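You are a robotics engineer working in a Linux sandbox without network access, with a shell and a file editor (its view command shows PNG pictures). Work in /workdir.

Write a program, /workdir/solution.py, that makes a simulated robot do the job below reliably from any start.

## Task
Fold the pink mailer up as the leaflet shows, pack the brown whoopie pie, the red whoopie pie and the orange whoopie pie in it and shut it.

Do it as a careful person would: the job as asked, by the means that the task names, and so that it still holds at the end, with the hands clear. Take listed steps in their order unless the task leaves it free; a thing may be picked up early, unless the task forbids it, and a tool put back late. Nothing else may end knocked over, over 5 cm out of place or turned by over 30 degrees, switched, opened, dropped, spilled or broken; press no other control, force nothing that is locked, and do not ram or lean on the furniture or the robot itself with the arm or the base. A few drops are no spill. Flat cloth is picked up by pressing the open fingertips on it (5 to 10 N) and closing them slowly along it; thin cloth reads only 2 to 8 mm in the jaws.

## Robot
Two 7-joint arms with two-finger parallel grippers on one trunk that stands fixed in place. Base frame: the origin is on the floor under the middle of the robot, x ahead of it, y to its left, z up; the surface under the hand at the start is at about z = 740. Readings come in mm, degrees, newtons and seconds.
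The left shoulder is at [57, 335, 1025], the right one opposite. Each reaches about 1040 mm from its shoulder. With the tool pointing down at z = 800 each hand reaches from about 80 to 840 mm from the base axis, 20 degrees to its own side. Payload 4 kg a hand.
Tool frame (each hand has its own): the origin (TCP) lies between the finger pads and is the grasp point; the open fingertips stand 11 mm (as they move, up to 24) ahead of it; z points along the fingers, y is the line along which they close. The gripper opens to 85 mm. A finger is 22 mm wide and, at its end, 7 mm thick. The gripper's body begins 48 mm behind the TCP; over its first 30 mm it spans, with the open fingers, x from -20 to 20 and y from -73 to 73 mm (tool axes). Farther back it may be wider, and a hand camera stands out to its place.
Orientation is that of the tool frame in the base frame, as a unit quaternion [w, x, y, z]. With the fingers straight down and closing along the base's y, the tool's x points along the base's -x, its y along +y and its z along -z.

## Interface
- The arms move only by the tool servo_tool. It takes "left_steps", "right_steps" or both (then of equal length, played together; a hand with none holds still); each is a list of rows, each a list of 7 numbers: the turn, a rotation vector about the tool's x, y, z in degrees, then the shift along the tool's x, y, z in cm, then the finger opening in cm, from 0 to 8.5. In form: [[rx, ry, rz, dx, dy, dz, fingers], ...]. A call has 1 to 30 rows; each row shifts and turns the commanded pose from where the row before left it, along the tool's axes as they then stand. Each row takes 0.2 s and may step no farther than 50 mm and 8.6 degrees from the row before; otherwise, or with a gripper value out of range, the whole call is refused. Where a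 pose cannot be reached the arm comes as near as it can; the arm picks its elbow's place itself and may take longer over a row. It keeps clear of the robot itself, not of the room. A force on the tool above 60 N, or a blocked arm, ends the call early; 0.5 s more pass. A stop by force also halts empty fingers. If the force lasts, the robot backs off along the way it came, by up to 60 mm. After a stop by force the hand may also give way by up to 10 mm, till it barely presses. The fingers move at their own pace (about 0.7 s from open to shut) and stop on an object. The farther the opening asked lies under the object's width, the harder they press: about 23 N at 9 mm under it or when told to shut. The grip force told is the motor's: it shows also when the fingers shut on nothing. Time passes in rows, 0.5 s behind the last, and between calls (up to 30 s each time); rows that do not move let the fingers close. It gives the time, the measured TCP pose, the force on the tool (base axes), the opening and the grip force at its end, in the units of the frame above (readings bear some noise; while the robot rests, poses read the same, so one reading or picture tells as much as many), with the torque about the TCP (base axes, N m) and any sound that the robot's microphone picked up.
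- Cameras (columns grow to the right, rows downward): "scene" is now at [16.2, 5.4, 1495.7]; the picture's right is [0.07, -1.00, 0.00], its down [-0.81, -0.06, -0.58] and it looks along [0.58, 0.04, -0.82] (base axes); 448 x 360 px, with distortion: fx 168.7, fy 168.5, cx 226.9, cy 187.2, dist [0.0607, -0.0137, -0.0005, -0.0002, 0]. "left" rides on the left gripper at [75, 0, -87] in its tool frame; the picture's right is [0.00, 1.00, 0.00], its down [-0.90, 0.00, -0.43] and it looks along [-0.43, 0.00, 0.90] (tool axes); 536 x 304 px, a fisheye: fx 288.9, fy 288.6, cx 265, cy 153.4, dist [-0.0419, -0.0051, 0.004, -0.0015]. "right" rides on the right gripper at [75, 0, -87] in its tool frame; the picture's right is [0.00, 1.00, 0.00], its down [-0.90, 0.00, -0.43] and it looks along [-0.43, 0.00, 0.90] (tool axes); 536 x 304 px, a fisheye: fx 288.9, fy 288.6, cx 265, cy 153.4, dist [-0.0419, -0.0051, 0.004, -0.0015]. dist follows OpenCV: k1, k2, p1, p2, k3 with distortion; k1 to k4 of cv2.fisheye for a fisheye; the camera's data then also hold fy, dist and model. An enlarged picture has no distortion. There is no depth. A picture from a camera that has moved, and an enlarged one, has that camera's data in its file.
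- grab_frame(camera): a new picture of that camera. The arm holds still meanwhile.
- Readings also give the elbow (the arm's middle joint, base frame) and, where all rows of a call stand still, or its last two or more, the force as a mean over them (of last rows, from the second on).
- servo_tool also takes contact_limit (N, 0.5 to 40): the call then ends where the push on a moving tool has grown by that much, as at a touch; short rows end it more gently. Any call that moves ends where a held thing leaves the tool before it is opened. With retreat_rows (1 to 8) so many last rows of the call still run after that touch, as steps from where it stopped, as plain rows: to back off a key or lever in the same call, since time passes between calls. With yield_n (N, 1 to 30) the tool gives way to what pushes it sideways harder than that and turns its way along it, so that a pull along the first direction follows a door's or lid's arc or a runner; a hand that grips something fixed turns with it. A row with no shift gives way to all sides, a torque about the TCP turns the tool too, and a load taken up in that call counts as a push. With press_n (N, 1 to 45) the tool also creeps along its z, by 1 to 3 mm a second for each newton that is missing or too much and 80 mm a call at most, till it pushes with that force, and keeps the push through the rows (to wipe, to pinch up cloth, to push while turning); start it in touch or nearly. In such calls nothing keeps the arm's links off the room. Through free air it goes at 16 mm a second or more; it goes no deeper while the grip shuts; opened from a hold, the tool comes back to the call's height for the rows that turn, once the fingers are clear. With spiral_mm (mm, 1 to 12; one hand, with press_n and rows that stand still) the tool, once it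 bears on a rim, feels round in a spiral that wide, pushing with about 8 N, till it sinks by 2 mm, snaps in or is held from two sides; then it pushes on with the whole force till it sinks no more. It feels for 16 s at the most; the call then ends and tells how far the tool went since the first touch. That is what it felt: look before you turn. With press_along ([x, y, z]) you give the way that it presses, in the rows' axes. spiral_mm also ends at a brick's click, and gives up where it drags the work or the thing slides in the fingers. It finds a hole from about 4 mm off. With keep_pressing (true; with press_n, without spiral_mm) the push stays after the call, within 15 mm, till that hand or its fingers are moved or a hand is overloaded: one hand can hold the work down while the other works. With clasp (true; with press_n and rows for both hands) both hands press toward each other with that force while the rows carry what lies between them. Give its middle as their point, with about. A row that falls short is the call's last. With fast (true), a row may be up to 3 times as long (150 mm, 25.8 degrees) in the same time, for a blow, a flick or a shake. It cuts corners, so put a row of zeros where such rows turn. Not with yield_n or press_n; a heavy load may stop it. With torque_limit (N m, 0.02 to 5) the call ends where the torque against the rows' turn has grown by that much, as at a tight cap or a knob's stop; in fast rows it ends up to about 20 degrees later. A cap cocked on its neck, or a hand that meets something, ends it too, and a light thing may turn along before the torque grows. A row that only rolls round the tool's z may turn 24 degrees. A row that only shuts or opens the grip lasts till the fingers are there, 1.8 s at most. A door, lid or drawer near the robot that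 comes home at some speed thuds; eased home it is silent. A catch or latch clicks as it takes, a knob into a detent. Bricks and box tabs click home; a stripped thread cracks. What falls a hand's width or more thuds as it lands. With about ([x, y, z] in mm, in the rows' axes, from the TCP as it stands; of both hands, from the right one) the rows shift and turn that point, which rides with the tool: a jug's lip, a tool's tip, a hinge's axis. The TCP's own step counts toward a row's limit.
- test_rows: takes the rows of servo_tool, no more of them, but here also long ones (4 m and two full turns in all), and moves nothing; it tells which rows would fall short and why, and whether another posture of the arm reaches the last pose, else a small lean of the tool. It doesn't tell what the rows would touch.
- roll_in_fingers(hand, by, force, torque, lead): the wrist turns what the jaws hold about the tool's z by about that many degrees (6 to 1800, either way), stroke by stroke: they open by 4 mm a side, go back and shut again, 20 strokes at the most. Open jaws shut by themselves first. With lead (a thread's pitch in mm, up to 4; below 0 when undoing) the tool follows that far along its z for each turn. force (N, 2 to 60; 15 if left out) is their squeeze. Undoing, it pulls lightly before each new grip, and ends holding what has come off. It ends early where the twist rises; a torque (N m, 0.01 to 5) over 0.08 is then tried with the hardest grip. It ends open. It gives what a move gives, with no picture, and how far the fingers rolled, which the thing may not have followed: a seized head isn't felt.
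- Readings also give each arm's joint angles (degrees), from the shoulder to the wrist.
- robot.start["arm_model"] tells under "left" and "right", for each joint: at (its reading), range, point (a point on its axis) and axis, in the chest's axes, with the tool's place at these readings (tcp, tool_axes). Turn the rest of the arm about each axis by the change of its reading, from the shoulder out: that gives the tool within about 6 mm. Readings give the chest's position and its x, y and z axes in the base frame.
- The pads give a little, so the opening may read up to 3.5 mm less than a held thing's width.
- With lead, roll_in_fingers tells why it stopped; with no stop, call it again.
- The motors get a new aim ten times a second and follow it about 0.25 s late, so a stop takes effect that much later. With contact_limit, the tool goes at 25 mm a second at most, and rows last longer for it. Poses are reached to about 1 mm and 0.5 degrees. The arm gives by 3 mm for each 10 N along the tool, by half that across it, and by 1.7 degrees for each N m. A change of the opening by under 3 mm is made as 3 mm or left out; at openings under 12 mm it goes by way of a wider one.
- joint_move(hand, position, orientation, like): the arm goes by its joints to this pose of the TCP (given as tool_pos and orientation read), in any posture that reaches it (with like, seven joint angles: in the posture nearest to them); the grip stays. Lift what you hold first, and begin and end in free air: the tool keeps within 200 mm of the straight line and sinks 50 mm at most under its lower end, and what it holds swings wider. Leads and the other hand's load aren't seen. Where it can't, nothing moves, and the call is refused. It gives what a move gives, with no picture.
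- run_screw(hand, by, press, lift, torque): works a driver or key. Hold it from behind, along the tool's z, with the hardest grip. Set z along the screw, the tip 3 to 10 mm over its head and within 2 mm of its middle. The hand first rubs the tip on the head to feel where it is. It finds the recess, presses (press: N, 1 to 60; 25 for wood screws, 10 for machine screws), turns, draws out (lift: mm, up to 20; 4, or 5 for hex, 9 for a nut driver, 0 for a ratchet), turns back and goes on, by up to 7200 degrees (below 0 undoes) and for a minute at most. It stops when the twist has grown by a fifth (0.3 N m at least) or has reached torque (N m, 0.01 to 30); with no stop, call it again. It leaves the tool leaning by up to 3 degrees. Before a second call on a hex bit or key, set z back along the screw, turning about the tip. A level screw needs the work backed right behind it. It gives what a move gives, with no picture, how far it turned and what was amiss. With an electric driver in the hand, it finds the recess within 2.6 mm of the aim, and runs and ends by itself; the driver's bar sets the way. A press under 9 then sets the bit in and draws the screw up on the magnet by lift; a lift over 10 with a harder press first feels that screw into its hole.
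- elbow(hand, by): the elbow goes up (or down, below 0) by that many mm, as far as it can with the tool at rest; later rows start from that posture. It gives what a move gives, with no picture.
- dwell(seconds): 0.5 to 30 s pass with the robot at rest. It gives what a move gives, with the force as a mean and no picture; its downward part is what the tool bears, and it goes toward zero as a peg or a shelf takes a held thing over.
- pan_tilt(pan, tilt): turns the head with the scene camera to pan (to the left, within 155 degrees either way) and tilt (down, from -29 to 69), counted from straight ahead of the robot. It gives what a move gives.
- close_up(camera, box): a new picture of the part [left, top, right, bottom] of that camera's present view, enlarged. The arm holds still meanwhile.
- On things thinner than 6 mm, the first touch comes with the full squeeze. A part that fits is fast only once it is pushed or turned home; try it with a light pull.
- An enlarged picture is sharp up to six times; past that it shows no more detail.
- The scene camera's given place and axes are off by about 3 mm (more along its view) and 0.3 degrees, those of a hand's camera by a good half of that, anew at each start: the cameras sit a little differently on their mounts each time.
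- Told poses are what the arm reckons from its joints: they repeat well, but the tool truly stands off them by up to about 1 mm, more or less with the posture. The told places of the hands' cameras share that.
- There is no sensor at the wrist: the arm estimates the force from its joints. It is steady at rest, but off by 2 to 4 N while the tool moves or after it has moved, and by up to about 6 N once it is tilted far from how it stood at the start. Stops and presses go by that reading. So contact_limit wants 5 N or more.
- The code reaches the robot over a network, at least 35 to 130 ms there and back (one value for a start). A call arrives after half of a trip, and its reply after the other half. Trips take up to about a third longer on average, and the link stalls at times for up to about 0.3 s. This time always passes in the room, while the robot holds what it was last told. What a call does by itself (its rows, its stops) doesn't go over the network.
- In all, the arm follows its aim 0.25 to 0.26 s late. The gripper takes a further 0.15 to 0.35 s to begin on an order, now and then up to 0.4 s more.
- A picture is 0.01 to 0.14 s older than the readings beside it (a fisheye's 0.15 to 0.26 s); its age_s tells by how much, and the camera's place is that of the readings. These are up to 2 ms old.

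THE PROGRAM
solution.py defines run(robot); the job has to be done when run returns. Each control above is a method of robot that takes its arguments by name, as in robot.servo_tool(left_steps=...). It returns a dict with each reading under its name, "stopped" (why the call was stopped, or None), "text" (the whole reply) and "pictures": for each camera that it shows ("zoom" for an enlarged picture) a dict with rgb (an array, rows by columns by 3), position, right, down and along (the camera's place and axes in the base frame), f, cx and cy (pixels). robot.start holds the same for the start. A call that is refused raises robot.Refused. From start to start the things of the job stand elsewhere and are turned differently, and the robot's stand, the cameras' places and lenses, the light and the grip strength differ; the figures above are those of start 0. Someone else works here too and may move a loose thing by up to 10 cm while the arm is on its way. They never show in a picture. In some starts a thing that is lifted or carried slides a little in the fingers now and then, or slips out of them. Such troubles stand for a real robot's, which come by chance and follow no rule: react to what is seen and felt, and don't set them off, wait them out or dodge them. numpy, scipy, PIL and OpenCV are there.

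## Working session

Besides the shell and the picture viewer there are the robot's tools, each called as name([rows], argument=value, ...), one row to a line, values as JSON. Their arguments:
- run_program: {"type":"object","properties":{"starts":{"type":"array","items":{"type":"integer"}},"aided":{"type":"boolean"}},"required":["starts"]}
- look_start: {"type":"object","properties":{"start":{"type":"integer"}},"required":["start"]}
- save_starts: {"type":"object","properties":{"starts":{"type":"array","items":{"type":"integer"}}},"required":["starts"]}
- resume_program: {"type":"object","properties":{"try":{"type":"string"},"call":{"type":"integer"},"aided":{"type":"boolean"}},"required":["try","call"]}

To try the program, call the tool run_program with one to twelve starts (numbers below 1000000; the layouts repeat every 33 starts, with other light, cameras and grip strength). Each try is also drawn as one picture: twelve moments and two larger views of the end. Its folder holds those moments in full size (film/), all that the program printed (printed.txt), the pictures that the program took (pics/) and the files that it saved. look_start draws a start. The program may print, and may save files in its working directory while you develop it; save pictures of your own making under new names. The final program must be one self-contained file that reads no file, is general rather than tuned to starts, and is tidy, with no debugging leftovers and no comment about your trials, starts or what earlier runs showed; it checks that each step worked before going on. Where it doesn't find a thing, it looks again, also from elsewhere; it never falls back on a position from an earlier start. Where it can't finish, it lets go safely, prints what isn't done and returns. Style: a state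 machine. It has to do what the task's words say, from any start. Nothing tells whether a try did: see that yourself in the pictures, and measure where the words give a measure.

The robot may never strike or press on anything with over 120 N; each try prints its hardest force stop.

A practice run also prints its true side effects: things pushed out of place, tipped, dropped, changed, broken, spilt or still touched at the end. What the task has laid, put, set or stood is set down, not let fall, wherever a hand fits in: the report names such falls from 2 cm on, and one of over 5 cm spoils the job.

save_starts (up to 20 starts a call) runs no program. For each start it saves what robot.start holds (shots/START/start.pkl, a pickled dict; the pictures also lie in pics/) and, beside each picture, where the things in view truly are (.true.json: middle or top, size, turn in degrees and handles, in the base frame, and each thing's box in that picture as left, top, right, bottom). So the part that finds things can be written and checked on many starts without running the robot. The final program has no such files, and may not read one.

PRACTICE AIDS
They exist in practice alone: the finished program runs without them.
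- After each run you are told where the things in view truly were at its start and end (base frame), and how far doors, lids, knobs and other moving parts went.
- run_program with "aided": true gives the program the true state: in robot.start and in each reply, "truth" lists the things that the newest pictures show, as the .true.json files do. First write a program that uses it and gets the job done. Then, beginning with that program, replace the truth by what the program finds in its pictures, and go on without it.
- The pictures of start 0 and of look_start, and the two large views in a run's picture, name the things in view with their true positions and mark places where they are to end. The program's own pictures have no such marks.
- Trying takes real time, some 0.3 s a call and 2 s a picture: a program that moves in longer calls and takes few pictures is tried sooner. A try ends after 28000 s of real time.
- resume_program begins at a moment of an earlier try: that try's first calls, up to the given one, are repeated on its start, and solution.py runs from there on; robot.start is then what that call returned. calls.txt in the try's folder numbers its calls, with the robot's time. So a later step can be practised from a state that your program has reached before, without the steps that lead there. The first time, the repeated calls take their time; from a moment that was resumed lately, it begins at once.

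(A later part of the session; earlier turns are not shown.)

```bash
cd /workdir && cat src/i_states.py src/d_z_pies.py src/a_head.py
```

```text
# ---------------------------------------------------------------------------------------------------
# The state machine
#
# A state has worked once the creases of its outcome rest about as given, the first of them at the least
# angle or more; states without an outcome check their work themselves. Then the next state follows.
# After a failure the hands withdraw, and the state is entered again, or the earlier one that is named.
# ---------------------------------------------------------------------------------------------------

State = namedtuple("State", "action arguments outcome least back_to", defaults=((), {}, 0, None))
ATTEMPTS = 6


def side_states(hand):
    return {
        f"raise the {hand} side": State(Job.raise_side, (hand,), side_folds(hand, 51), 45),
        f"roll the {hand} side in": State(Job.roll_side_in, (hand,), side_folds(hand, 90), 78),
        f"lock the {hand} side": State(Job.lock_side, (hand,)),
    }


STATES = {
    "find the mailer": State(Job.survey),
    "pull the blank free": State(Job.pull_free),
    "lay the blank at the table's edge": State(Job.lay_at_edge),
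    "measure the blank": State(Job.measure_blank),
    "raise the back wall": State(Job.raise_back_wall, (),
                                 {"back": 92, "lid": -20, "left back ear": -40, "right back ear": -40}, 86),
    "raise the front wall": State(Job.raise_front_wall, (),
                                  {"front": 93, "left front ear": -37, "right front ear": -37}, 86),
    "push the mailer back from the edge": State(Job.move_to_bench),
    **{f"turn the {hand} {end} ear in": State(Job.turn_ear_in, (hand, sense), {f"{hand} {end} ear": 86}, 70)
       for hand in (RIGHT, LEFT) for end, sense in (("front", -1), ("back", 1))},
    **side_states(LEFT),
    **side_states(RIGHT),
    "bring the box near the pies": State(Job.bring_near),
    **{f"pack the {colour} pie": State(Job.pack_pie, (colour,)) for colour in PIES},
    **{f"turn the {hand} wing in": State(Job.turn_wing_in, (hand,), {hand + " wing": 93}, 78) for hand in HANDS},
    "crease the flap": State(Job.crease_flap, (), {"flap": 66, "lid": -20}, 50),
    "lower the lid": State(Job.crease_lid, (), {"lid": 47, "flap": 66}, 35),
    "tuck the flap in": State(Job.tuck_in, (), {"lid": 69, "flap": 102}, 60),
    "press the lid shut": State(Job.press_shut, (), {"lid": 91, "flap": 89}, 84, back_to="tuck the flap in"),
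}


def enter(job, state, disturbed):
    """Carry a state out and check it. After a disturbance, first see what is left to do."""
    if disturbed and job.table:
        job.look(*state.outcome)
        if state.outcome and job.mailer.folds[next(iter(state.outcome))] >= state.least:
            return
    state.action(job, *state.arguments)
    if state.outcome:
        job.verify(state.outcome, state.least)


def run(robot):
    job, names, failures = Job(robot), list(STATES), Counter()
    index, disturbed = 0, False
    while index < len(names):
        name = names[index]
        job.attempt = min(failures[name], 3)
        try:
            enter(job, STATES[name], disturbed)
            index, disturbed = index + 1, False
        except (Trouble, robot.Refused) as trouble:
            print(f"Could not {name}: {trouble}")
            failures[name] += 1
            job.withdraw()
            if failures[name] == ATTEMPTS:
                print("Not done: " + "; ".join(names[index:]))
                return
            index, disturbed = names.index(getattr(trouble, "back_to", None) or STATES[name].back_to or name), True
    job.park(*HANDS)
    print("The mailer is folded up, packed and shut.")


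# ---------------------------------------------------------------------------------------------------
# The pies: each has a round, pale sticker with a dark ring on its top
# ---------------------------------------------------------------------------------------------------

PIE_RADIUS = 26.5
BOARD_HEIGHT = 10.0
STICKER_HEIGHT = 35.5
STICKER_RADIUS = 14.5
RING_RADIUS = 11.5
PIE_TINTS = {"brown": (-20, -1.4, -1.0), "red": (-1, -0.53, -1.05), "orange": (-45, -0.55, -0.52)}
TINT_SPREAD = (27, 1.1, 1.4)


def find_stickers(view, centre, span, cell=1.0):
    """The pale discs on the level of centre and within span mm of it, with how well they stand out, best first."""
    steps = np.arange(-span - 24, span + 24, cell)
    spots = np.stack(np.meshgrid(steps, steps, 0), -1)[:, :, 0] + centre
    pixels = view.project(spots)
    colour = np.log(view.sample(view.rgb, pixels) + 0.04)
    paleness = 1.5 * colour[..., 2] - 0.5 * colour[..., 0]
    offsets = np.arange(-int(22 / cell), int(22 / cell) + 1) * cell
    plane = offsets + 1j * offsets[:, None]
    disc, dome = abs(plane) < STICKER_RADIUS, (abs(plane) > STICKER_RADIUS + 1) & (abs(plane) < 21)
    sector = np.floor(np.angle(plane) / np.pi * 3) % 6

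    def mean(mask):
        return cv2.filter2D(paleness, -1, (mask / mask.sum()).astype(np.float32))

    rim = disc & (abs(plane) > 7)
    contrast = np.min([mean(rim & (sector == k)) - mean(dome & (sector == k)) for k in range(6)], 0)
    score = np.where(view.shows(pixels) & (mean(disc) > -1), contrast + mean(disc) - mean(dome), 0)
    peaks = (score == cv2.dilate(score, np.ones(disc.shape))) & (contrast > 0.18) & (score > 0.55)
    peaks &= np.abs(spots - centre).max(-1) <= span
    return sorted(zip(spots[peaks], score[peaks]), key=lambda found: -found[1])


def pie_tint(view, sticker):
    """Hue, log saturation and log brightness of the dome round a sticker, on the side toward the camera."""
    near = unit((view.eye - sticker) * (1, 1, 0))
    dome = [sticker + radius * turn_z(angle) @ near - drop * EZ
            for angle in range(-100, 101, 10) for radius, drop in ((20, 2.5), (23, 4.5))]
    red, green, blue = np.log(view.sample(view.rgb, view.project(np.array(dome))) + 0.02).T
    chroma = np.median(red - green) + 1j * np.median(blue - green)
    return vec(np.angle(chroma, deg=True), np.log(abs(chroma) + 1e-3), np.median(green))


def name_pies(view, stickers, colours):
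    """Give each of these colours to the sticker that suits it best, and no sticker two of them."""
    merits = np.zeros((len(stickers), len(colours)))
    for row, (spot, strength) in zip(merits, stickers):
        misfits = (pie_tint(view, spot) - [PIE_TINTS[colour] for colour in colours]) / TINT_SPREAD
        row[:] = np.maximum(0, min(strength, 1.5) - 0.4 - (misfits ** 2).sum(1))
    return {colours[j]: stickers[i][0] for i, j in zip(*linear_sum_assignment(merits, maximize=True)) if merits[i, j]}


def measure_sticker(view, guess, span):
    """The middle of the sticker near the guess in a close view, or None. Its ring's size tells how far it is."""
    spokes = np.exp(2j * np.pi * np.arange(40) / 40)
    radii = np.arange(8.25, 15.3, 0.25)
    brightness = np.log(view.green)
    for reach, pitch in ((span, 1.0), (1, 0.2)):
        steps = np.arange(-reach, reach + pitch / 2, pitch)
        shifts = (steps + 1j * steps[:, None]).ravel()
        circles = shifts[:, None, None] + radii[:, None] * spokes
        points = guess + circles.real[..., None] * EX + circles.imag[..., None] * EY
        profile = view.sample(brightness, view.project(points))
        darkness = (np.minimum(profile[:, :-10], profile[:, 10:]) - profile[:, 5:-5]).mean(-1)
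        i, j = np.unravel_index(darkness[:, 1:-1].argmax(), darkness[:, 1:-1].shape)
        guess = guess + (shifts[i].real, shifts[i].imag, 0)
    before, peak, after = darkness[i, j:j + 3]
    if peak < 0.1:
        return None
    radius = radii[j + 6] + 0.25 * np.clip(0.5 * (before - after) / min(before - 2 * peak + after, -1e-6), -1, 1)
    return view.eye + (guess - view.eye) * RING_RADIUS / radius
"""Fold the pink mailer, pack the three whoopie pies in it and shut it.

The program is a state machine (see STATES). In most states one hand holds the mailer, the cameras
measure it, the other hand folds a part of it, and the cameras check what came of that.

Units are mm, degrees, newtons and seconds. The mailer's frame has its origin on the table under the
middle of the floor panel, X to its right, Y toward the lid and Z up.
"""
from collections import Counter, namedtuple
from contextlib import suppress

import cv2
import numpy as np
from scipy.optimize import linear_sum_assignment
from scipy.spatial.transform import Rotation

LEFT, RIGHT = "left", "right"
HANDS = (LEFT, RIGHT)
SIDE = {LEFT: -1, RIGHT: 1}
OTHER = {LEFT: RIGHT, RIGHT: LEFT}
TABLE_HEIGHT = 740.0


class Trouble(Exception):
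    """A step did not come out as it should. It may name an earlier state that can put this right."""

    def __init__(self, reason, back_to=None):
        super().__init__(reason)
        self.back_to = back_to


def vec(*values):
    return np.array(values, float)


def sin(degrees):
    return np.sin(np.radians(degrees))


def cos(degrees):
    return np.cos(np.radians(degrees))


def unit(v):
    return v / (np.linalg.norm(v, axis=-1, keepdims=True) + 1e-12)


def wrap(degrees):
    return (degrees + 180) % 360 - 180


def rotation(vector):
    """Matrix of a rotation vector given in degrees."""
    return cv2.Rodrigues(np.radians(np.asarray(vector, float)))[0]


def turn_z(degrees):
    return rotation((0, 0, degrees))


EX, EY, EZ = np.eye(3)
```

```bash
cd /workdir && cat src/g_work.py
```

```text
# ---------------------------------------------------------------------------------------------------
# The motions on the mailer
#
# A crease springs back by about two fifths, so each one is folded well past its angle and held there.
# ---------------------------------------------------------------------------------------------------

WALL_Y = 51.5
RIM = 59.5
LID_LENGTH = 99.3
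LID_HINGE = vec(0, 51, 59.7)
NOTCH = vec(147.5, 53, 0)  # the corner between an ear and a side wall
CAGES = [{LEFT: vec(x, y, 0), RIGHT: vec(-x, -y, 0)} for x in (-1, 1) for y in (-1, 1)]
REAR_NOTCHES = {LEFT: vec(-1, 1, 0), RIGHT: vec(1, 1, 0)}


def parking_pose(hand):
    return vec(350, -SIDE[hand] * 420, TABLE_HEIGHT + 260, 0, 0, SIDE[hand] * 90, 0)


def slope(elevation):
    """Along a panel that points to the front and up by this angle, and its normal into the box."""
    return vec(0, -cos(elevation), sin(elevation)), vec(0, -sin(elevation), -cos(elevation))


class Work:
    """The hands' ways in the mailer's frame. A spin of 0 has the hand's camera toward the mailer's
    front, 90 toward the other hand and 180 toward the lid."""

    def __init__(self, robot):
        self.arms = Arms(robot)
        self.mailer = None
        self.table = None
        self.picked_at = None

    def pose(self, hand, point, lean=(0, 0), spin=0, opening=0):
        heading = usable_heading(hand, self.mailer.yaw - 90 - SIDE[hand] * spin)
        return vec(*self.mailer.world(point), *self.mailer.axes[:2, :2] @ lean, heading, opening)

    def aimed(self, hand, point, back, camera_side, opening=0):
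        axes = self.mailer.axes
        return pose_of(hand, self.mailer.world(point), axes @ back, axes @ camera_side, opening)

    def finger_depth(self, hand, normal, lean, spin):
        """How far the shut fingers stand out from the middle of their tips along a direction."""
        axes = tool_frame(self.pose(hand, (0, 0, 0), lean, spin))[1]
        x, y, z = axes.T @ self.mailer.axes @ normal
        return max(11 * abs(x) + 6.5 * abs(y), 7.5 * abs(x) + 13 * abs(y) - 5 * z)

    def pushing(self, hand, point, normal, lean, spin):
        """The pose in which the shut fingers push along normal on the card whose middle plane holds point."""
        depth = HALF_CARD + self.finger_depth(hand, normal, lean, spin)
        return self.pose(hand, point - depth * normal, lean, spin)

    def tip(self, hand):
        return self.mailer.local(self.arms.tip(hand))

    def lifted(self, hand, height, opening=None):
        return raised(self.arms.aim[hand], height, opening)

    def at_least(self, hand, height):
        """The hand's pose, lifted to this height above the table if it is lower."""
        return self.lifted(hand, max(0, TABLE_HEIGHT + height - self.arms.aim[hand][2]))

    def hold(self, hand, point, lean, spin, force, hover):
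        """Hold the mailer on the table by pressing on a point of it."""
        def above(height):
            return self.pose(hand, vec(*point) + height * EZ, lean, spin)

        self.arms.travel({hand: [above(hover)]})
        self.arms.move({hand: [above(13)]})
        if self.arms.touch(hand, above(-8)) is None:
            raise Trouble("the mailer is not under the holding hand")
        self.arms.press_down(hand, force)

    def is_at(self, hand, point):
        return np.linalg.norm(self.tip(hand) - point) < 15

    def park(self, *hands):
        """Take hands up and out of the head camera's sight."""
        self.rise(*hands)
        self.arms.travel({hand: [parking_pose(hand)] for hand in hands})

    def square_up(self, *hands):
        """Park hands and bring their arms into the posture that keeps them off the trunk and each other."""
        self.park(*hands)
        for hand in hands:
            self.arms.change_posture(hand, parking_pose(hand))

    def back_off(self, hand):
        """Let go, and draw the hand back along its fingers."""
        self.arms.adopt(hand)
        opened = self.lifted(hand, 0, min(85, self.arms.opening(hand) + 10))
        drawn = opened - vec(*70 * self.arms.axes(hand)[:, 2], 0, 0, 0, 0)
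        self.arms.travel({hand: [opened] * 4 + [drawn]}, step=12)

    def rise(self, *hands, height=150):
        self.arms.travel({hand: [self.at_least(hand, height)] for hand in hands})

    def hover_over(self, hand, point, sense):
        """Hold the hand's camera over a point of the base frame, from the one side or the other."""
        away = point - self.arms.shoulder[hand]
        heading = np.degrees(np.arctan2(away[1], away[0])) + 90 * sense
        self.arms.travel({hand: [vec(*point + (60 * cos(heading), 60 * sin(heading), 170), 0, 0, heading, 0)]})

    # Sliding the flat blank. A grip tells in which notch each hand's finger stands: opposite notches cage
    # the blank, and the two rear ones draw it squarely toward the robot.

    def cage(self, places, grip, gap, height=None):
        """The fingers' ways for the blank's places; without a height they feel along the table."""
        middle, ways = places[len(places) // 2], {}
        for hand, signs in grip.items():
            away = middle.world(signs * NOTCH) - self.arms.shoulder[hand]
            bearing = np.degrees(np.arctan2(away[1], away[0]))
            quarters = round(wrap(bearing - middle.yaw) / 90)
            heading = bearing + wrap(middle.yaw + 90 * quarters - bearing)
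            point = signs * (NOTCH + ((6.5, 11, 0) if quarters % 2 else (11, 6.5, 0)) + gap)
            tips = np.array([place.world(point) for place in places])
            margin = self.table.margin(tips)
            level = np.where(np.diff(margin, append=margin[-1]) > 0.2, np.interp(margin, (-4, 4), (0.8, -1)), -1)
            level -= np.interp(margin, (-38, -22), (12, 0))  # card droops beyond the table's edge
            tips[:, 2] += level if height is None else height
            poses = [self.arms.within_reach(hand, vec(*tip, 0, 0, heading + place.yaw - middle.yaw, 0))
                     for tip, place in zip(tips, places)]
            ways[hand] = [raised(pose, np.abs(tool_frame(pose)[1][2, :2]) @ (11, 6.5)) for pose in poses]
        return ways

    def choose_grip(self, route):
        """The cage that serves best, and the part of the route for which it serves."""
        def part(grip):
            crossed = [unit(place.axes @ (grip[LEFT] * NOTCH))[1] < cos(75) for place in route] + [True]
            return route[:crossed.index(True)]

        def worth(grip):
            places = part(grip)
            if len(places) < 2:
                return -np.inf
            poses = np.array(list(self.cage(places, grip, 0, 0).values()))
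            room = self.table.room(route[0].world([1.15 * signs * NOTCH for signs in grip.values()])).min()
            overhang = (self.table.margin(poses[..., :3]) < 0).sum()
            return len(places) - 0.3 * overhang - 0.4 * np.abs(poses[..., 3:5]).max() - 4 * max(0, 22 - room)

        best = max(CAGES, key=worth)
        return best, part(best)

    def over_notches(self, places, grip):
        self.rise(*HANDS, height=110)
        self.arms.travel({hand: way[:1] for hand, way in self.cage(places, grip, 12, 110).items()})

    def slide_blank(self, places, grip, quick=False):
        def at(index, gap, height=None):
            return {hand: [way[index]] for hand, way in self.cage(places, grip, gap, height).items()}

        self.arms.move(at(0, 12, 22))
        if self.arms.move(at(0, 12, 5), step=4, contact_limit=7):
            raise Trouble("something lies in a notch of the blank")
        self.arms.move(at(0, 12, 1), step=4)
        self.arms.move(at(0, 5), step=3)
        pace = {"step": 2 * SNATCH, "turn": 20, "fast": True} if quick else {"step": 10, "turn": 4}
        self.arms.move(self.cage(places, grip, 0.7), **pace)
        self.arms.move(at(-1, 7, 2), step=4)
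        self.arms.travel(at(-1, 12, 110))

    # Front and back wall; sense is -1 for the front and 1 for the back.

    def on_wall(self, hand, sense, x, angle, lean, spin):
        normal = vec(0, -sense * sin(angle), cos(angle))
        point = vec(x, sense * (WALL_Y + 47 * cos(angle)), HALF_CARD + 47 * sin(angle))
        return self.pushing(hand, point, normal, lean, spin)

    def crease_wall(self, hand, sense, x, lean, spin, last_lean, goal):
        """Push the upright wall over to the goal, making up for the arm's give, and let it come back."""
        self.arms.move({hand: [self.on_wall(hand, sense, x, a, lean, spin) for a in np.linspace(100, goal, 6)]},
                       step=10)
        depth = HALF_CARD + self.finger_depth(hand, vec(0, -sense * sin(goal), cos(goal)), lean, spin)
        asked = goal
        for _ in range(6):
            _, y, z = self.tip(hand) * (1, sense, 1) - (0, WALL_Y, HALF_CARD)
            reached = np.degrees(np.arctan2(z, y) + np.arcsin(depth / np.hypot(y, z)))
            if reached > goal - 1 or np.linalg.norm(self.arms.force(hand)) > 36:
                break
            asked += min(6, 1.4 * (goal - reached))
            self.arms.move({hand: [self.on_wall(hand, sense, x, asked, lean, spin)]}, step=3)
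        self.arms.wait(8)
        way = zip(np.linspace(goal, 65, 6), np.linspace(lean, last_lean, 6))
        self.arms.move({hand: [self.on_wall(hand, sense, x, a, leaning, spin) for a, leaning in way]}, step=15)

    FRONT_LEAN = (-20, -52)
    SIDEWAYS = (78, 0)

    def get_under_lid(self, rock):
        """Rock the blank over the table's edge, so that the right fingers can slip under its far end."""
        def left(height):
            return self.pose(LEFT, (-30, -95, height), self.FRONT_LEAN, 90)

        def right(*point):
            return self.pose(RIGHT, point, self.SIDEWAYS, 180)

        self.arms.travel({LEFT: [left(70)], RIGHT: [right(150, 230, 110)]})
        self.arms.move({LEFT: [left(14)], RIGHT: [right(115, 222, 48)]})
        if rock:
            self.arms.move({LEFT: [left(-12)]}, step=3)
        self.arms.move({RIGHT: [right(64, 222, 48)]}, step=15)
        self.arms.move({LEFT: [left(15)]}, step=4)
        self.hold(LEFT, (0, -18, 3), self.FRONT_LEAN, 90, force=30, hover=37)

    def fold_back_wall(self, goal):
        def behind(angle, radius, x, lean):
            point = (x, WALL_Y + radius * cos(angle) + 12 * sin(angle), 1.5 + radius * sin(angle) - 12 * cos(angle))
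            return self.pose(RIGHT, point, lean, 180)

        way = ((25, 177, 64, self.SIDEWAYS), (40, 177, 64, self.SIDEWAYS), (55, 177, 64, (70, 5)),
               (70, 170, 60, (60, 10)), (85, 165, 55, (50, 20)), (92, 120, 35, (30, 25)))
        self.arms.move({RIGHT: [behind(*at) for at in way] + [self.on_wall(RIGHT, 1, 0, 90, (0, 28), 180)]}, step=15)
        self.crease_wall(RIGHT, 1, 0, (0, 20), 180, (15, 35), goal)
        self.arms.travel({LEFT: [self.lifted(LEFT, 40)], RIGHT: [self.pose(RIGHT, (0, 105, 45), (15, 35), 180)]})
        self.arms.travel({LEFT: [self.pose(LEFT, (-60, -130, 90), (-18, -34))],
                          RIGHT: [self.pose(RIGHT, (200, 110, 120), (30, 10), 180)]})

    def hold_floor_from_right(self, x):
        self.arms.travel({RIGHT: [self.pose(RIGHT, (200, 15, 120), (45, -5))]})
        self.hold(RIGHT, (x, 22, 3), (45, -5), 0, force=30, hover=67)

    def fold_front_wall(self, x, goal):
        """Lift the wall from below, where it overhangs the table."""
        low, high = vec(-18, -34), vec(-18, -18)
        self.arms.travel({LEFT: [self.pose(LEFT, (-60, -130, 90), low)]})
        self.arms.move({LEFT: [self.pose(LEFT, (x, y, z), low) for y, z in ((-140, 30), (-122, -20), (-109, -20))]})
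        way = [self.on_wall(LEFT, -1, x, a, low + (high - low) * max(0, a / 45 - 1), 0) for a in range(0, 91, 10)]
        self.arms.move({LEFT: way}, step=6)
        self.crease_wall(LEFT, -1, x, high, 0, high, goal)
        self.arms.travel({LEFT: [self.pose(LEFT, (x, -110, 45), high)], RIGHT: [self.lifted(RIGHT, 90)]})
        self.arms.travel({LEFT: [self.pose(LEFT, (-60, -130, 100), high)],
                          RIGHT: [self.pose(RIGHT, (220, 0, 130), (30, 0))]})

    def push_back(self, distance):
        """Push the mailer away from the robot with open fingers on its front wall."""
        def at(y, z):
            return self.pose(LEFT, (0, y, z), (0, 0), 0, 85)

        self.arms.travel({LEFT: [at(-95, 80)]})
        self.arms.move({LEFT: [at(-82, 17)]})
        self.arms.move({LEFT: [at(distance - 66, 17)]}, step=8)
        away = self.pose(LEFT, (-130, distance - 100, 130))
        self.arms.travel({LEFT: [at(distance - 92, 17), at(distance - 100, 80), away]})

    def push_left(self, distance):
        """Push the box to the left with open fingers on its right wall."""
        def at(x, z):
            return self.pose(RIGHT, (x, 2, z), (12, -16), 90, 56)

        self.arms.travel({RIGHT: [at(140, 90)]})
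        self.arms.move({RIGHT: [at(130, 22)]})
        self.arms.move({RIGHT: [at(116 - distance, 22)]}, step=8)
        self.arms.travel({RIGHT: [at(140 - distance, 22), self.pose(RIGHT, (220 - distance, 0, 130), (30, 0), 90)]})

    # Ears and side walls: the hand of that side works while the other one holds the floor down.

    def beside(self, hand):
        return self.pose(hand, (SIDE[hand] * 210, 0, 125), (SIDE[hand] * 45, 0), 90)

    def stand_by(self):
        """Both hands to the sides of the box."""
        self.rise(*HANDS, height=115)
        self.arms.travel({hand: [self.beside(hand)] for hand in HANDS})

    def brace(self, hand):
        side = SIDE[hand]
        point = (side * 28, 7, 3)
        if not self.is_at(hand, point):
            self.stand_by()
            self.hold(hand, point, (side * 11, -11), -40, force=25, hover=110)

    def fold_ear(self, hand, sense, goal):
        side = SIDE[hand]
        lean = (side * 50, -8 if sense > 0 else 0)

        def free(x, y, z):
            return self.pose(hand, (side * x, sense * y, z), lean, 90)

        def on_ear(angle):
            radius = np.interp(angle, (100, 140), (32, 39))
            point = vec(side * (100 + radius * cos(angle)), sense * (WALL_Y - radius * sin(angle)), 17)
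            return self.pushing(hand, point, vec(-side * sin(angle), -sense * cos(angle), 0), lean, 90)

        self.arms.travel({hand: [free(205, 100, 70), free(180, 125, 35), free(135, 122, 17)]})
        angles = (*range(-15, 121, 15), goal - 20, goal - 10, goal)
        self.arms.move({hand: [free(128, 95, 17)] + [on_ear(a) for a in angles]}, step=8)
        self.arms.wait(6)
        self.arms.move({hand: [on_ear(a) for a in (120, 95, 70)] + [free(150, 20, 25), free(190, 20, 70)]}, step=15)

    SIDE_LENGTH = 121.4  # from the floor's crease to the free edge of the inner wall

    def on_side(self, hand, angle, radius, lean=0, lower=0.0):
        side = SIDE[hand]
        point = (side * (103.3 + radius * cos(angle) + 1.5 * sin(angle) + 11 * cos(lean)),
                 np.interp(angle, (20, 50), (28, 0)), radius * sin(angle) - 11 * sin(lean) - lower)
        return self.pose(hand, point, (side * lean, 0), 90)

    def pick_up_side(self, hand, preload):
        """Raise the flat side by rubbing a finger up its free edge, then slide the finger under it."""
        length = self.SIDE_LENGTH
        self.arms.travel({hand: [self.on_side(hand, 12, length + 14)]})
        table = self.arms.touch(hand, self.on_side(hand, 0, length + 14, lower=3))
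        lower = 0.1 if table is None else float(np.clip(self.mailer.z - table[2], -1.5, 1.5)) + 0.1
        self.arms.travel({hand: [self.on_side(hand, 5, length + 12)]}, step=6)

        def at(angle, radius, lean=0):
            return self.on_side(hand, angle, radius, lean, lower)

        for first in (True, False):
            self.arms.move({hand: [at(3, length + 8)]})
            self.arms.move({hand: [at(0, length + 5)]}, step=3)
            self.arms.move({hand: [at(0, length - preload)]}, step=2)
            if first:  # a short stroke leaves the edge a little off the table
                self.arms.move({hand: [at(7, length - preload), at(7, length + 12)]}, step=3)
        self.arms.move({hand: [at(4, 116), at(9, 116, 20), at(15, 114, 38), at(22, 106, 45)]}, step=3, turn=4)

    def stand_up_side(self, hand):
        """Stand the outer wall up and bend the inner wall in over the box, then let both spring back."""
        side = SIDE[hand]

        def over(angle):
            point = vec(side * (103.3 - 38 * sin(angle)), 0, RIM + 38 * cos(angle) + 4 * sin(angle))
            normal = vec(-side * cos(angle), 0, -sin(angle))
            return self.pushing(hand, point, normal, (side * np.interp(angle, (0, 60), (45, 25)), 0), 90)

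        way = ((30, 102), (42, 98), (55, 95), (66, 90), (76, 80), (90, 76))
        if self.arms.move({hand: [self.on_side(hand, *at, 45) for at in way]}, step=6, contact_limit=25):
            raise Trouble("the side has caught on the hand")
        self.arms.wait(5)
        self.arms.move({hand: [over(a) for a in (0, 15, 30, 45, 55, 65, 75, 85)]}, step=6)
        self.arms.wait(6)
        away = self.pose(hand, (side * 215, 0, 80), (side * 45, 0), 90)
        self.arms.move({hand: [over(a) for a in (70, 50, 30, 10)] + [away]}, step=15)

    def jaws_on_side(self, hand, x, z, lean, opening):
        """The outer finger's pad is at (x, z), the other finger nearer the box's middle."""
        side = SIDE[hand]
        point = (side * (x - opening / 2 * cos(lean)), 3, z + opening / 2 * sin(lean))
        return self.pose(hand, point, (side * lean, -12 * (1 - lean / 50)), 0, opening)

    def roll_side(self, hand):
        """Take the side between open jaws and roll the inner wall down into the box."""
        def jaws(*way):
            return {hand: [self.jaws_on_side(hand, *at) for at in way]}

        self.arms.travel(jaws((225, 55, 50, 0), (225, 50, 50, 48)))
        self.arms.move(jaws((200, 36, 50, 48), (160, 38, 50, 48)), step=10)
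        self.arms.move(jaws((130, 46, 50, 48), (104.8, 47, 50, 48)), step=5)
        self.arms.move(jaws((104.8, 46, 22, 45), (104.8, 46, 0, 42)), turn=4)
        self.arms.move(jaws((104.8, 33, 0, 39), (104.8, 22, 0, 33)), step=3)

    def over_side(self, hand, x, z, opening):
        return self.pose(hand, (SIDE[hand] * x, 3, z), (0, -12), 0, opening)

    def pinch_side(self, hand):
        """Close the jaws that stand astride the double wall, till the inner wall is upright."""
        def narrowing(*openings):
            return [self.jaws_on_side(hand, 104.8, 20, 0, opening) for opening in openings]

        self.arms.move({hand: narrowing(29, 25, 21, 17, 17)})
        self.arms.move({hand: narrowing(13, 13, 10, 10) + [self.over_side(hand, 100, 20, 0)] * 4})
        self.arms.wait(2)
        self.arms.move({hand: [self.lifted(hand, 0, 22)] * 2})
        self.arms.travel({hand: [self.over_side(hand, 100, 85, 22)]})

    def press_side(self, hand, height):
        """Press on the top of the double wall, so that its tab goes into the slot."""
        self.arms.travel({hand: [self.over_side(hand, 98, 85, 0)] * 2})
        self.arms.move({hand: [self.over_side(hand, 98, 70, 0)]})
        self.arms.move({hand: [self.over_side(hand, 98, height, 0)]}, step=3)
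        self.arms.travel({hand: [self.over_side(hand, 98, 100, 0)]})

    # The pies are soft, so the left hand holds them lightly.

    PIE_LEAN = (0, -12)
    PIE_GRIP = 46.5
    GRIP_HEIGHT = 7  # of the fingertips above the pie's foot

    def at_pie(self, sticker, height, opening):
        """The pose with the fingertips this high above a pie's foot."""
        pose = vec(*sticker[:2], sticker[2] - STICKER_HEIGHT + height, -12, 0, -180, opening)
        while self.arms.stretch(LEFT, pose) > LONGEST_ARM and pose[3] > -32:
            pose[3] -= 1
        return pose

    def in_box(self, x, y, z, opening):
        return self.pose(LEFT, (x, y, z), self.PIE_LEAN, 0, opening)

    def round_lid(self, start, end):
        """Corners of a way between the pies' side of the table and the box that keeps off the open lid."""
        def corner(pose):
            x, y, z = self.mailer.local(pose[:3])
            return vec(*self.mailer.world((min(x, -245) if y > 0 else -190, y, z)), *pose[3:])

        return [corner(start), corner(end)]

    def holds_pie(self):
        return self.arms.grips(LEFT) and abs(self.arms.opening(LEFT) - self.PIE_GRIP) < 3

    def pick_up_pie(self, sticker):
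        self.arms.move({LEFT: [self.at_pie(sticker, self.GRIP_HEIGHT, self.PIE_GRIP)] * 6})
        self.picked_at = self.arms.aim[LEFT]
        self.arms.move({LEFT: [self.lifted(LEFT, 12)]}, step=6)

    def carry_pie(self, x, y):
        """Take the pie over the wall and stand it on the box's floor."""
        start, end = self.at_least(LEFT, 64), self.in_box(x, y - 15, 82, self.PIE_GRIP)
        way = [start, *self.round_lid(start, self.in_box(0, -5, 82, self.PIE_GRIP)), end]
        legs = ((way + [self.in_box(x, y, 52, self.PIE_GRIP)], 25),
                ([self.in_box(x, y, 2 * HALF_CARD + self.GRIP_HEIGHT + 2, self.PIE_GRIP)], 7))
        for way, step in legs:
            if not self.holds_pie() or self.arms.move({LEFT: way}, step=step, carrying=True):
                raise Trouble("the pie is not in the fingers")

    def put_pie_back(self):
        start, end = self.at_least(LEFT, 82), raised(self.picked_at, 60)
        self.arms.move({LEFT: [start, *self.round_lid(start, end), end]}, step=25)
        self.arms.move({LEFT: [raised(self.picked_at, 2)]}, step=7)

    def release_pie(self):
        self.arms.move({LEFT: [self.lifted(LEFT, 0, 56)] * 4})
        x, y, _ = self.tip(LEFT)
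        self.arms.move({LEFT: [self.in_box(x, y - 6, 50, 56)]}, step=12)
        self.arms.travel({LEFT: [self.in_box(x, y - 18, 95, 56), self.in_box(0, -5, 95, 0)]})

    def shove_pie(self, place, goal):
        """Push a pie on the box's floor from its place to the goal with the shut fingers."""
        way = unit(vec(*goal, 0) - vec(*place, 0))
        reach = PIE_RADIUS + self.finger_depth(LEFT, way, self.PIE_LEAN, 0)

        def behind(point, gap, z):
            return self.in_box(*(point - (reach + gap) * way[:2]), z, 0)

        self.arms.move({LEFT: [behind(place, 5, 95), behind(place, 5, 45)]}, step=25)
        self.arms.move({LEFT: [behind(place, 5, 14), behind(goal, 0, 14), behind(goal, 5, 14)]}, step=7)
        self.arms.travel({LEFT: [behind(goal, 5, 60), self.in_box(0, -5, 95, 0)]})

    # The lid; its elevation is 0 when it is shut.

    def hold_rim(self, hand):
        side = SIDE[hand]
        point = (side * 56, -WALL_Y, RIM + 4)
        if not self.is_at(hand, point):
            self.stand_by()
            self.hold(hand, point, (side * 52, -3), 90, force=20, hover=40)

    def fold_wing(self, hand, elevation, pinch):
        """Sweep the wing round with one finger, then pinch it toward the lid."""
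        side = SIDE[hand]
        along, inward = slope(elevation)
        back, camera_side = side * EX * sin(60) + along * cos(60), along * sin(60) - side * EX * cos(60)

        def at(x, depth, opening):
            point = LID_HINGE + side * x * EX + 50 * along + (depth - 0.5 - opening / 2) * inward - 11 * camera_side
            return self.aimed(hand, point, back, camera_side, opening)

        def on_wing(angle):
            radius = np.interp(angle, (0, 60), (34, 42))
            return at(92 + radius * cos(angle) + 1.5 * sin(angle), radius * sin(angle) - 1.5 * cos(angle) - 6.5,
                      np.interp(angle, (50, 90), (0, 44)))

        self.arms.travel({hand: [raised(at(190, -35, 0), 30)]})
        self.arms.move({hand: [at(128, -30, 0)]}, step=20)
        self.arms.move({hand: [on_wing(a) for a in (0, 15, 30, 45)]}, step=6)
        self.arms.move({hand: [on_wing(a) for a in range(55, 91, 7)] + [at(76, 35, 40), at(56, 28, 32)]}, step=4)
        self.arms.move({hand: [at(56, w - 1.5, w) for w in (27, 22, pinch, pinch, pinch, pinch)]})
        self.arms.wait(7)
        self.arms.move({hand: [at(56, 30, 36), at(80, 35, 44), at(135, 35, 44)]}, step=8)
        self.arms.travel({hand: [raised(at(190, 20, 0), 30)]})

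    def bend_flap(self, elevation, fold, goal):
        """Pinch the tuck flap and turn it about its crease."""
        def at(lid, flap, opening, reach=12):
            along = slope(lid - flap)[0]
            point = LID_HINGE + 30 * EX + LID_LENGTH * slope(lid)[0] + reach * along
            return self.aimed(RIGHT, point, along, -EX, opening)

        start = max(fold, 23)
        self.arms.travel({RIGHT: [raised(self.arms.aim[RIGHT], 90), at(elevation, start, 70, 80)]})
        self.arms.move({RIGHT: [at(elevation, start, 70)]}, step=15)
        self.arms.move({RIGHT: [at(elevation, start, 0)] * 5})
        if self.arms.opening(RIGHT) < 1.2:
            raise Trouble("the flap is not in the fingers")
        self.arms.move({RIGHT: [at(*state, 0) for state in np.linspace((elevation, start), (143, goal), 9)]}, turn=5)
        self.arms.wait(7)
        self.arms.move({RIGHT: [at(*state, 0) for state in np.linspace((143, goal), (111, 70), 5)]}, turn=5)
        self.arms.move({RIGHT: [at(111, 70, 40)] * 3})
        self.arms.travel({RIGHT: [at(111, 70, 40, 80)]}, step=15)

    def flank_lid(self):
        """The left hand before the box and the right one behind its lid."""
        self.arms.travel({LEFT: [self.pose(LEFT, (-150, -130, 130))],
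                          RIGHT: [self.pose(RIGHT, (40, 130, 245), (0, 0), 180)]})

    def lower_lid(self, elevation):
        """Crease the lid's hinge by pushing the lid nearly shut, with the left fingers as a stop in front."""
        def on_lid(angle, gap=0):
            along, inward = slope(angle)
            point = LID_HINGE + np.interp(angle, (9, 45, 110), (64, 72, 84)) * along - gap * inward
            return self.pushing(RIGHT, point, inward, (0, 0), 180)

        def stop(y, z):
            return self.pose(LEFT, (0, y, z), (-8, -42), 0, 85)

        self.arms.travel({RIGHT: [raised(on_lid(elevation, 25), 50)], LEFT: [stop(-115, 70)]})
        self.arms.move({RIGHT: [on_lid(elevation, 20)], LEFT: [stop(-78, 33)]})
        self.arms.move({LEFT: [stop(-61.5, 33)]}, step=4)
        self.arms.move({RIGHT: [on_lid(a) for a in np.linspace(elevation, 38, 6)]}, step=8)
        self.arms.travel({LEFT: [stop(-115, 35)]}, step=15)
        self.arms.move({RIGHT: [on_lid(a) for a in (22, 7)]}, step=6)
        self.arms.wait(7)
        self.arms.move({RIGHT: [on_lid(a) for a in (20, 35, 50, 58)]}, step=10)
        self.arms.travel({RIGHT: [self.lifted(RIGHT, 30), self.pose(RIGHT, (0, 110, 160), (0, 12), 180)],
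                          LEFT: [self.pose(LEFT, (0, -130, 90), (0, -10)), self.pose(LEFT, (-150, -130, 130))]})

    def tuck_flap(self, elevation, fold, extra):
        """Draw the flap back and down behind the front wall, with the right fingers as a stop behind."""
        def on_flap(lid, flap, gap=0):
            along, inward = slope(lid - flap)
            lean = np.interp(lid - flap, (-80, 0), (35, 12))
            point = LID_HINGE + LID_LENGTH * slope(lid)[0] + 26 * along - (HALF_CARD + gap) * inward
            return self.pose(LEFT, point - 11 * vec(0, cos(lean), sin(lean)), (0, -lean))

        def stop(y, z):
            return self.pose(RIGHT, (0, y, z), (0, 12), 180, 85)

        self.arms.travel({LEFT: [self.pose(LEFT, (0, -130, 175), (0, -20)), on_flap(elevation + 16, fold)],
                          RIGHT: [stop(100, 150)]})
        self.arms.move({RIGHT: [stop(76, 50)]})
        self.arms.move({RIGHT: [stop(63.5, 50)]}, step=4)
        way = ((elevation + 5, fold), (39, fold), (38, 80), (37, 98), (36, 106 + extra), (34, 116 + extra),
               (27, 116 + extra), (21, 112 + extra))
        self.arms.move({LEFT: [on_flap(*state) for state in way]}, step=4)
        self.arms.move({LEFT: [on_flap(21, 104, 3), on_flap(21, 104, 25)]}, step=4)
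        self.arms.travel({LEFT: [self.pose(LEFT, (0, -120, 120), (0, -10)), self.pose(LEFT, (-150, -130, 130))],
                          RIGHT: [stop(85, 50), stop(100, 130)]})

    def press_lid(self, elevation):
        def on_lid(angle, gap=0):
            along, inward = slope(angle)
            return self.pushing(RIGHT, LID_HINGE + 80 * along - gap * inward, inward, (8, 0), 180)

        self.arms.travel({RIGHT: [self.lifted(RIGHT, 20, 0), on_lid(elevation + 8, 25)]})
        self.arms.move({RIGHT: [on_lid(a) for a in np.linspace(elevation + 5, -3.5, 4)]}, step=4)
        self.arms.wait(8)
        self.arms.travel({RIGHT: [self.lifted(RIGHT, 20)]}, step=4)
        self.arms.travel({RIGHT: [self.lifted(RIGHT, 60), self.pose(RIGHT, (220, 0, 150), (20, 0), 90)]})
```

```bash
cd /workdir && cat src/e_arms.py src/f_eyes.py src/d_table.py
```

```text
# ---------------------------------------------------------------------------------------------------
# The arms
#
# A pose is [x, y, z of the fingertips' middle, lean toward x, lean toward y, heading, opening]. The
# lean is the way the hand's body stands off the vertical; the heading is where its camera sits.
# ---------------------------------------------------------------------------------------------------

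LOWEST_HEADING = {LEFT: -215, RIGHT: -200}  # from here the wrist can turn once round
WRIST_LENGTH = 309.5
SHORTEST_ARM, LONGEST_ARM = 262.0, 724.0  # from the shoulder to the wrist
SHOULDER_ROOM = 155.0  # how far a wrist keeps from the other arm's shoulder
MOST_ROWS = 30
ELBOW_OUT = [-89, 24, -94, 109, 24, 74, 77]


def tip_offset(opening):
    """How far the fingertips stand ahead of the TCP."""
    return np.sqrt(57.5 ** 2 - (opening / 2 - 5.7) ** 2) - 33.2


def swing(lean):
    return rotation((-lean[1], lean[0], 0))


def tool_frame(pose):
    axes = swing(pose[3:5]) @ turn_z(pose[5]) @ np.diag([1.0, -1.0, -1.0])
    return pose[:3] - axes[:, 2] * tip_offset(pose[6]), axes


def wrist(pose):
    position, axes = tool_frame(pose)
    return position - WRIST_LENGTH * axes[:, 2]


def usable_heading(hand, heading):
    return (heading - LOWEST_HEADING[hand]) % 360 + LOWEST_HEADING[hand]


def pose_of(hand, tip, back, camera_side, opening):
    """The pose whose body lies along back from the fingertips, with the tool's x toward camera_side."""
    lean = unit(back[:2]) * np.degrees(np.arctan2(np.hypot(*back[:2]), back[2]))
    side = swing(lean).T @ camera_side
    return vec(*tip, *lean, usable_heading(hand, np.degrees(np.arctan2(side[1], side[0]))), opening)


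def raised(pose, height, opening=None):
    return vec(*pose[:2], pose[2] + height, *pose[3:6], pose[6] if opening is None else opening)


class Arms:
    """Moves the hands along ways of poses and keeps the latest readings."""

    def __init__(self, robot):
        self.robot = robot
        self.reading = robot.start
        self.heard = ""
        chest, axes = vec(*robot.start["chest position"]), np.array(robot.start["chest axes"])
        self.shoulder = {hand: chest + robot.start["arm_model"][hand]["point"][1] @ axes for hand in HANDS}
        self.aim = {}
        for hand in HANDS:
            self.adopt(hand)

    def take(self, reply):
        self.reading = reply
        self.heard += " ".join(line for line in reply["text"].splitlines() if line.startswith("heard"))
        return reply

    def axes(self, hand):
        w, x, y, z = self.reading[hand + "_orientation"]
        return Rotation.from_quat([x, y, z, w]).as_matrix()

    def opening(self, hand):
        return self.reading[hand + "_width"]

    def tip(self, hand):
        return self.reading[hand + "_tool_pos"] + self.axes(hand)[:, 2] * tip_offset(self.opening(hand))

    def force(self, hand):
        return vec(*self.reading[hand + "_contact_force"])

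    def grips(self, hand):
        return self.reading[hand + "_grip_force"] > 0.6

    def adopt(self, hand):
        """Take the measured pose as the one from which the next rows count."""
        last = self.aim.get(hand)
        opening = min(self.opening(hand), 85) if last is None else last[6]
        axes = self.axes(hand)
        tip = self.reading[hand + "_tool_pos"] + axes[:, 2] * tip_offset(opening)
        pose = pose_of(hand, tip, -axes[:, 2], axes[:, 0], opening)
        if last is not None:
            pose[5] = last[5] + wrap(pose[5] - last[5])
        self.aim[hand] = pose

    def stretch(self, hand, pose):
        return np.linalg.norm(wrist(pose) - self.shoulder[hand])

    def within_reach(self, hand, pose):
        """The pose, swung about the fingertips as far as the arm's length and the other shoulder ask for."""
        for _ in range(35):
            stretch, axes = self.stretch(hand, pose), tool_frame(pose)[1]
            if np.linalg.norm((wrist(pose) - self.shoulder[OTHER[hand]])[:2]) < SHOULDER_ROOM:
                pivot = SIDE[hand] * unit(np.cross(EY, -axes[:, 2]))
            elif not SHORTEST_ARM <= stretch <= LONGEST_ARM:
                pivot = unit(np.cross(self.shoulder[hand] - pose[:3], axes[:, 2])) * np.sign(stretch - LONGEST_ARM)
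            else:
                break
            axes = rotation(pivot) @ axes
            swung = pose_of(hand, pose[:3], -axes[:, 2], axes[:, 0], pose[6])
            swung[5] = pose[5] + wrap(swung[5] - pose[5])
            pose = swung
        return pose

    def subdivide(self, ways, step, turn):
        """The poses of all rows; the hands reach the points of their ways together."""
        poses = {hand: [self.aim[hand]] for hand in ways}
        for k in range(max(len(way) for way in ways.values())):
            legs = {hand: (poses[hand][-1], way[min(k, len(way) - 1)]) for hand, way in ways.items()}
            needs = [1]
            for start, end in legs.values():
                change = end - start
                needs += [np.linalg.norm(change[:3]) / step, (np.hypot(*change[3:5]) + abs(change[5])) / turn,
                          np.linalg.norm(tool_frame(end)[0] - tool_frame(start)[0]) / max(step, 45)]
            count = int(np.ceil(max(needs) - 1e-6))
            for hand, (start, end) in legs.items():
                poses[hand] += list(np.linspace(start, end, count + 1)[1:])
        return {hand: way[1:] for hand, way in poses.items()}

    def rows(self, hand, poses):
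        rows = []
        position, axes = tool_frame(self.aim[hand])
        for pose in poses:
            next_position, next_axes = tool_frame(pose)
            turn = Rotation.from_matrix(axes.T @ next_axes).as_rotvec(degrees=True)
            rows.append([float(v) for v in (*turn, *(axes.T @ (next_position - position) / 10), pose[6] / 10)])
            position, axes = next_position, next_axes
        return rows

    def move(self, ways, step=45, turn=8, carrying=False, **options):
        """Follow the ways, at most step mm and turn degrees a row. Tells whether the move ended early."""
        poses = self.subdivide({hand: [self.within_reach(hand, pose) for pose in way] for hand, way in ways.items()},
                               step, turn)
        while any(poses.values()):
            steps = {hand + "_steps": self.rows(hand, way[:MOST_ROWS]) for hand, way in poses.items()}
            reply = self.take(self.robot.servo_tool(**steps, **options))
            for hand, way in poses.items():
                self.aim[hand] = way[:MOST_ROWS][-1]
            short = "out of reach" in reply["text"]
            if short or reply["stopped"] or "press_n" in options:
                for hand in poses:
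                    self.adopt(hand)
            if short:
                raise Trouble("a pose is out of reach")
            done = MOST_ROWS
            if reply["stopped"]:
                let_slip = "left the tool" in reply["text"]
                if carrying and not any(map(self.grips, poses)) if let_slip else "contact_limit" in options:
                    return True
                if not let_slip:
                    raise Trouble("a hand met something: " + reply["stopped"])
                done = int(reply["text"].partition("stopped in row ")[2].split()[0].strip(":"))
            poses = {hand: way[done:] for hand, way in poses.items()}
            if reply["stopped"] and any(poses.values()):
                poses = self.subdivide(poses, step, turn)
        return False

    def travel(self, ways, **options):
        """A move that ends in free air, where the measured pose is the commanded one."""
        ended_early = self.move(ways, **options)
        for hand in ways:
            self.adopt(hand)
        return ended_early

    def touch(self, hand, pose):
        """Go slowly toward the pose till the hand meets something. Returns the fingertips' place, or None."""
        return self.tip(hand) if self.move({hand: [pose]}, step=4, contact_limit=6) else None

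    def press_down(self, hand, force):
        """Bear down, and keep doing so till the hand is moved again."""
        down = [float(v) for v in self.axes(hand).T @ -EZ]
        self.move({hand: [self.aim[hand]] * 6}, press_n=force, keep_pressing=True, press_along=down)

    def wait(self, seconds):
        self.take(self.robot.dwell(seconds=seconds))

    def change_posture(self, hand, pose):
        """Go to the pose by the joints, ending with the elbow up and outward."""
        position, axes = tool_frame(pose)
        x, y, z, w = Rotation.from_matrix(axes).as_quat()
        self.take(self.robot.joint_move(hand=hand, position=[float(v) for v in position],
                                        orientation=[float(v) for v in (w, x, y, z)], like=ELBOW_OUT))
        self.aim[hand][5] = pose[5]
        self.adopt(hand)


class Eyes:
    """Takes pictures with the three cameras."""

    def __init__(self, robot):
        self.robot = robot
        self.cameras = {name: Camera(name) for name in ("scene", *HANDS)}
        for hand in HANDS:
            self.cameras[hand].grey = table_colour(robot.start["pictures"][hand]["rgb"])
        self.overview = None

    def turn_head(self, pan, tilt):
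        self.robot.pan_tilt(pan=pan, tilt=tilt)
        self.overview = View(self.robot.grab_frame(camera="scene")["pictures"]["scene"], Camera("scene"))

    def from_hand(self, hand):
        return View(self.robot.grab_frame(camera=hand)["pictures"][hand], self.cameras[hand])

    def from_head(self, points):
        """The head camera's picture, enlarged till the points just fit in."""
        pixels = np.clip(self.overview.project(np.asarray(points, float)), 0, self.overview.size - 1)
        box = [int(v) for v in (*pixels.min(0), *pixels.max(0) + 1)]
        return View(self.robot.close_up(camera="scene", box=box)["pictures"]["zoom"], self.cameras["scene"])

    def on_mailer(self, mailer, border=25):
        points = mailer.place(PATTERN.panel, PATTERN.point)
        return self.from_head(np.vstack([points + (dx, dy, 0) for dx in (-border, border) for dy in (-border, border)]))


# ---------------------------------------------------------------------------------------------------
# The table, and where the mailer can go on it
# ---------------------------------------------------------------------------------------------------

BENCH_X, BENCH_Y = 505, -170  # where both hands reach all round the box
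BALANCE = vec(0, 52, 0)  # the flat blank's centre of mass
SNATCH = 80  # the length of a quick pull


def table_edge(view, height, inward, offsets, stations):
    """The line along which the bright table top ends, as its inward normal and its offset, or None."""
    best = (0.04, None)
    for angle in np.arange(-8, 8.1, 0.5):
        normal = turn_z(angle) @ inward
        line = offsets[:, None, None] * normal + stations[:, None] * np.cross(EZ, normal) + height * EZ
        pixels = np.array([view.project(line + depth * normal) for depth in (-3, 4, 20)])
        outside, rim, top = np.log(view.sample(view.green, pixels) + 1e-3)
        drop = np.minimum(np.minimum(rim, top) - outside, 0.5) - np.minimum(2 * np.abs(rim - top), 0.5)
        bare = (top > -0.6) & (view.sample(view.pinkness, pixels[1:]).max(0) < 0.4) & view.shows(pixels[0])
        scores = np.where(bare, np.maximum(drop, 0), 0).mean(1)
        if scores.max() > best[0]:
            best = (scores.max(), (normal, offsets[scores.argmax()]))
    return best[1]


class Table:
    """The table seen from above: its near edges and how far each spot lies from what stands on it."""

    CORNER = vec(200, -600)
    CELLS = (220, 260)
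    CELL = 4.0

    def __init__(self, view, mailer):
        self.front = table_edge(view, mailer.z, EX, np.arange(260, 620, 1.5), np.arange(-400, 150, 10))
        if self.front is None:
            raise Trouble("the table's front edge is not to be seen")
        self.right = table_edge(view, mailer.z, EY, np.arange(-580, -200, 2), -self.front[1] - np.arange(20, 440, 8))
        cells = np.stack(np.meshgrid(*map(np.arange, self.CELLS)), -1)
        spots = np.dstack([self.CORNER + self.CELL * cells, np.full(cells.shape[:2], mailer.z)])
        pixels = view.project(spots)
        colour = np.log(cv2.GaussianBlur(view.sample(view.rgb, pixels), (0, 0), 0.8) + 0.05)
        contrast = cv2.morphologyEx(colour, cv2.MORPH_GRADIENT, np.ones((3, 3))).max(-1)
        card = np.isfinite(mailer.first_hit(view.eye, spots.reshape(-1, 3))).reshape(contrast.shape)
        ignored = (cv2.dilate(card.astype(np.uint8), np.ones((7, 7))) > 0) | (self.margin(spots) < 20)
        taken = ((contrast > 0.14) & view.shows(pixels) & ~ignored).astype(np.uint8)
        _, labels, stats, _ = cv2.connectedComponentsWithStats(taken)
        taken &= stats[labels, cv2.CC_STAT_AREA] > 60
        taken = cv2.morphologyEx(taken, cv2.MORPH_CLOSE, cv2.getStructuringElement(cv2.MORPH_ELLIPSE, (15, 15)))
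        outside, inside = (cv2.distanceTransform(mask, cv2.DIST_L2, 5) for mask in (1 - taken, taken))
        self.distances = (np.minimum(outside, 100) - inside + 1) * self.CELL

    def margin(self, points):
        """How far points lie inside the table's edges."""
        return np.min([points @ normal - offset for normal, offset in filter(None, (self.front, self.right))], 0)

    def room(self, points):
        """How far points lie from the nearest thing on the table; below zero within it."""
        cells = (points[..., :2] - self.CORNER) / self.CELL
        return View.sample(self.distances, np.clip(cells, 0, vec(*self.CELLS) - 1))

    def crowding(self, mailer, xs, ys):
        """How deep things reach into a rectangle of the mailer's frame."""
        spots = np.stack(np.meshgrid(np.linspace(*xs, 24), np.linspace(*ys, 24), 0), -1).reshape(-1, 3)
        return max(0.0, -float(self.room(mailer.world(spots)).min()))

    def square_place(self, mailer, inset, y):
        """The mailer with its front to the table's edge and its middle inset mm from it."""
        normal, offset = self.front
        x = (offset + inset - y * normal[1]) / normal[0]
        return mailer.moved(x, y, np.degrees(np.arctan2(normal[1], normal[0])) - 90)

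    def bench_inset(self):
        """How far from the edge the box stands once its front wall is up."""
        return max(85, BENCH_X - self.front[1])

    def folding_place(self, mailer):
        """Where the blank lies with its front wall over the edge and the hands have most room round it."""
        def cost(y):
            first, later = (self.square_place(mailer, inset, y) for inset in (52, self.bench_inset()))
            return (self.crowding(first, (-160, 160), (0, 280)) + self.crowding(first, (-245, 245), (-100, 120))
                    + self.crowding(later, (-225, 225), (-140, 140)) + self.crowding(later, (-160, 160), (0, 200))
                    + self.crowding(later, (-268, 268), (-65, 65))
                    + max(0, -self.margin(first.world((130, 0, 0)))) + 0.1 * abs(y - BENCH_Y))

        return self.square_place(mailer, 52, min(np.arange(-330, -100, 5), key=cost))

    def escape(self, mailer):
        """Where to pull the flat blank to get it out from under what may rest on its rim, or None."""
        def room(place):
            return self.room(place.world(PATTERN.point[~PATTERN.creased])).min()

        def worth(way):
            near, far = (mailer.shifted(*distance * way) for distance in (30, SNATCH))
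            return 2 * room(near) + room(far) - max(0, 90 - self.margin(far.world(BALANCE)))

        if room(mailer) > 18:
            return None
        return mailer.shifted(*SNATCH * max((vec(cos(a), sin(a)) for a in range(0, 360, 10)), key=worth))

    def route(self, start, goal):
        """Places of the flat blank that slide it to a spot with room, turn it there and slide it to the goal."""
        first, last = (vec(*mailer.world(BALANCE)[:2], mailer.yaw) for mailer in (start, goal))
        rim = (PATTERN.point[~PATTERN.creased][::4] - BALANCE)[:, :2] @ (1, 1j)
        spots = np.stack(np.meshgrid(np.arange(-40, 241, 20), np.arange(-200, 201, 20)), -1).reshape(-1, 2)
        spots = np.vstack([first[:2], last[:2] + spots])
        turn = wrap(goal.yaw - start.yaw)
        corners = np.array([(first, (*spot, first[2]), (*spot, first[2] + angle), (*last[:2], first[2] + angle))
                            for spot in spots for angle in (turn, turn - 360 * np.sign(turn))])
        lengths = np.linalg.norm(np.diff(corners, axis=1) * (1, 1, 3), axis=2)
        places = np.linspace(corners[:, :-1], corners[:, 1:], 24, axis=2)
        points = (places[..., :2] @ (1, 1j))[..., None] + np.exp(1j * np.radians(places[..., 2:])) * rim
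        squeeze = np.maximum(0, 25 - self.room(np.stack([points.real, points.imag], -1))).max(-1)
        margin = self.margin(places * (1, 1, 0))
        risk = squeeze ** 2 + np.maximum(0, 85 - margin) ** 2 + np.maximum(0, 180 - margin)
        best = ((40 + risk).mean(2) * lengths).sum(1).argmin()
        legs = zip(corners[best], corners[best, 1:], lengths[best])
        way = np.vstack([first] + [np.linspace(a, b, int(length / 6) + 2)[1:] for a, b, length in legs if length])
        return [start.moved(*(vec(x, y, 0) - turn_z(yaw) @ BALANCE)[:2], yaw) for x, y, yaw in way]
```

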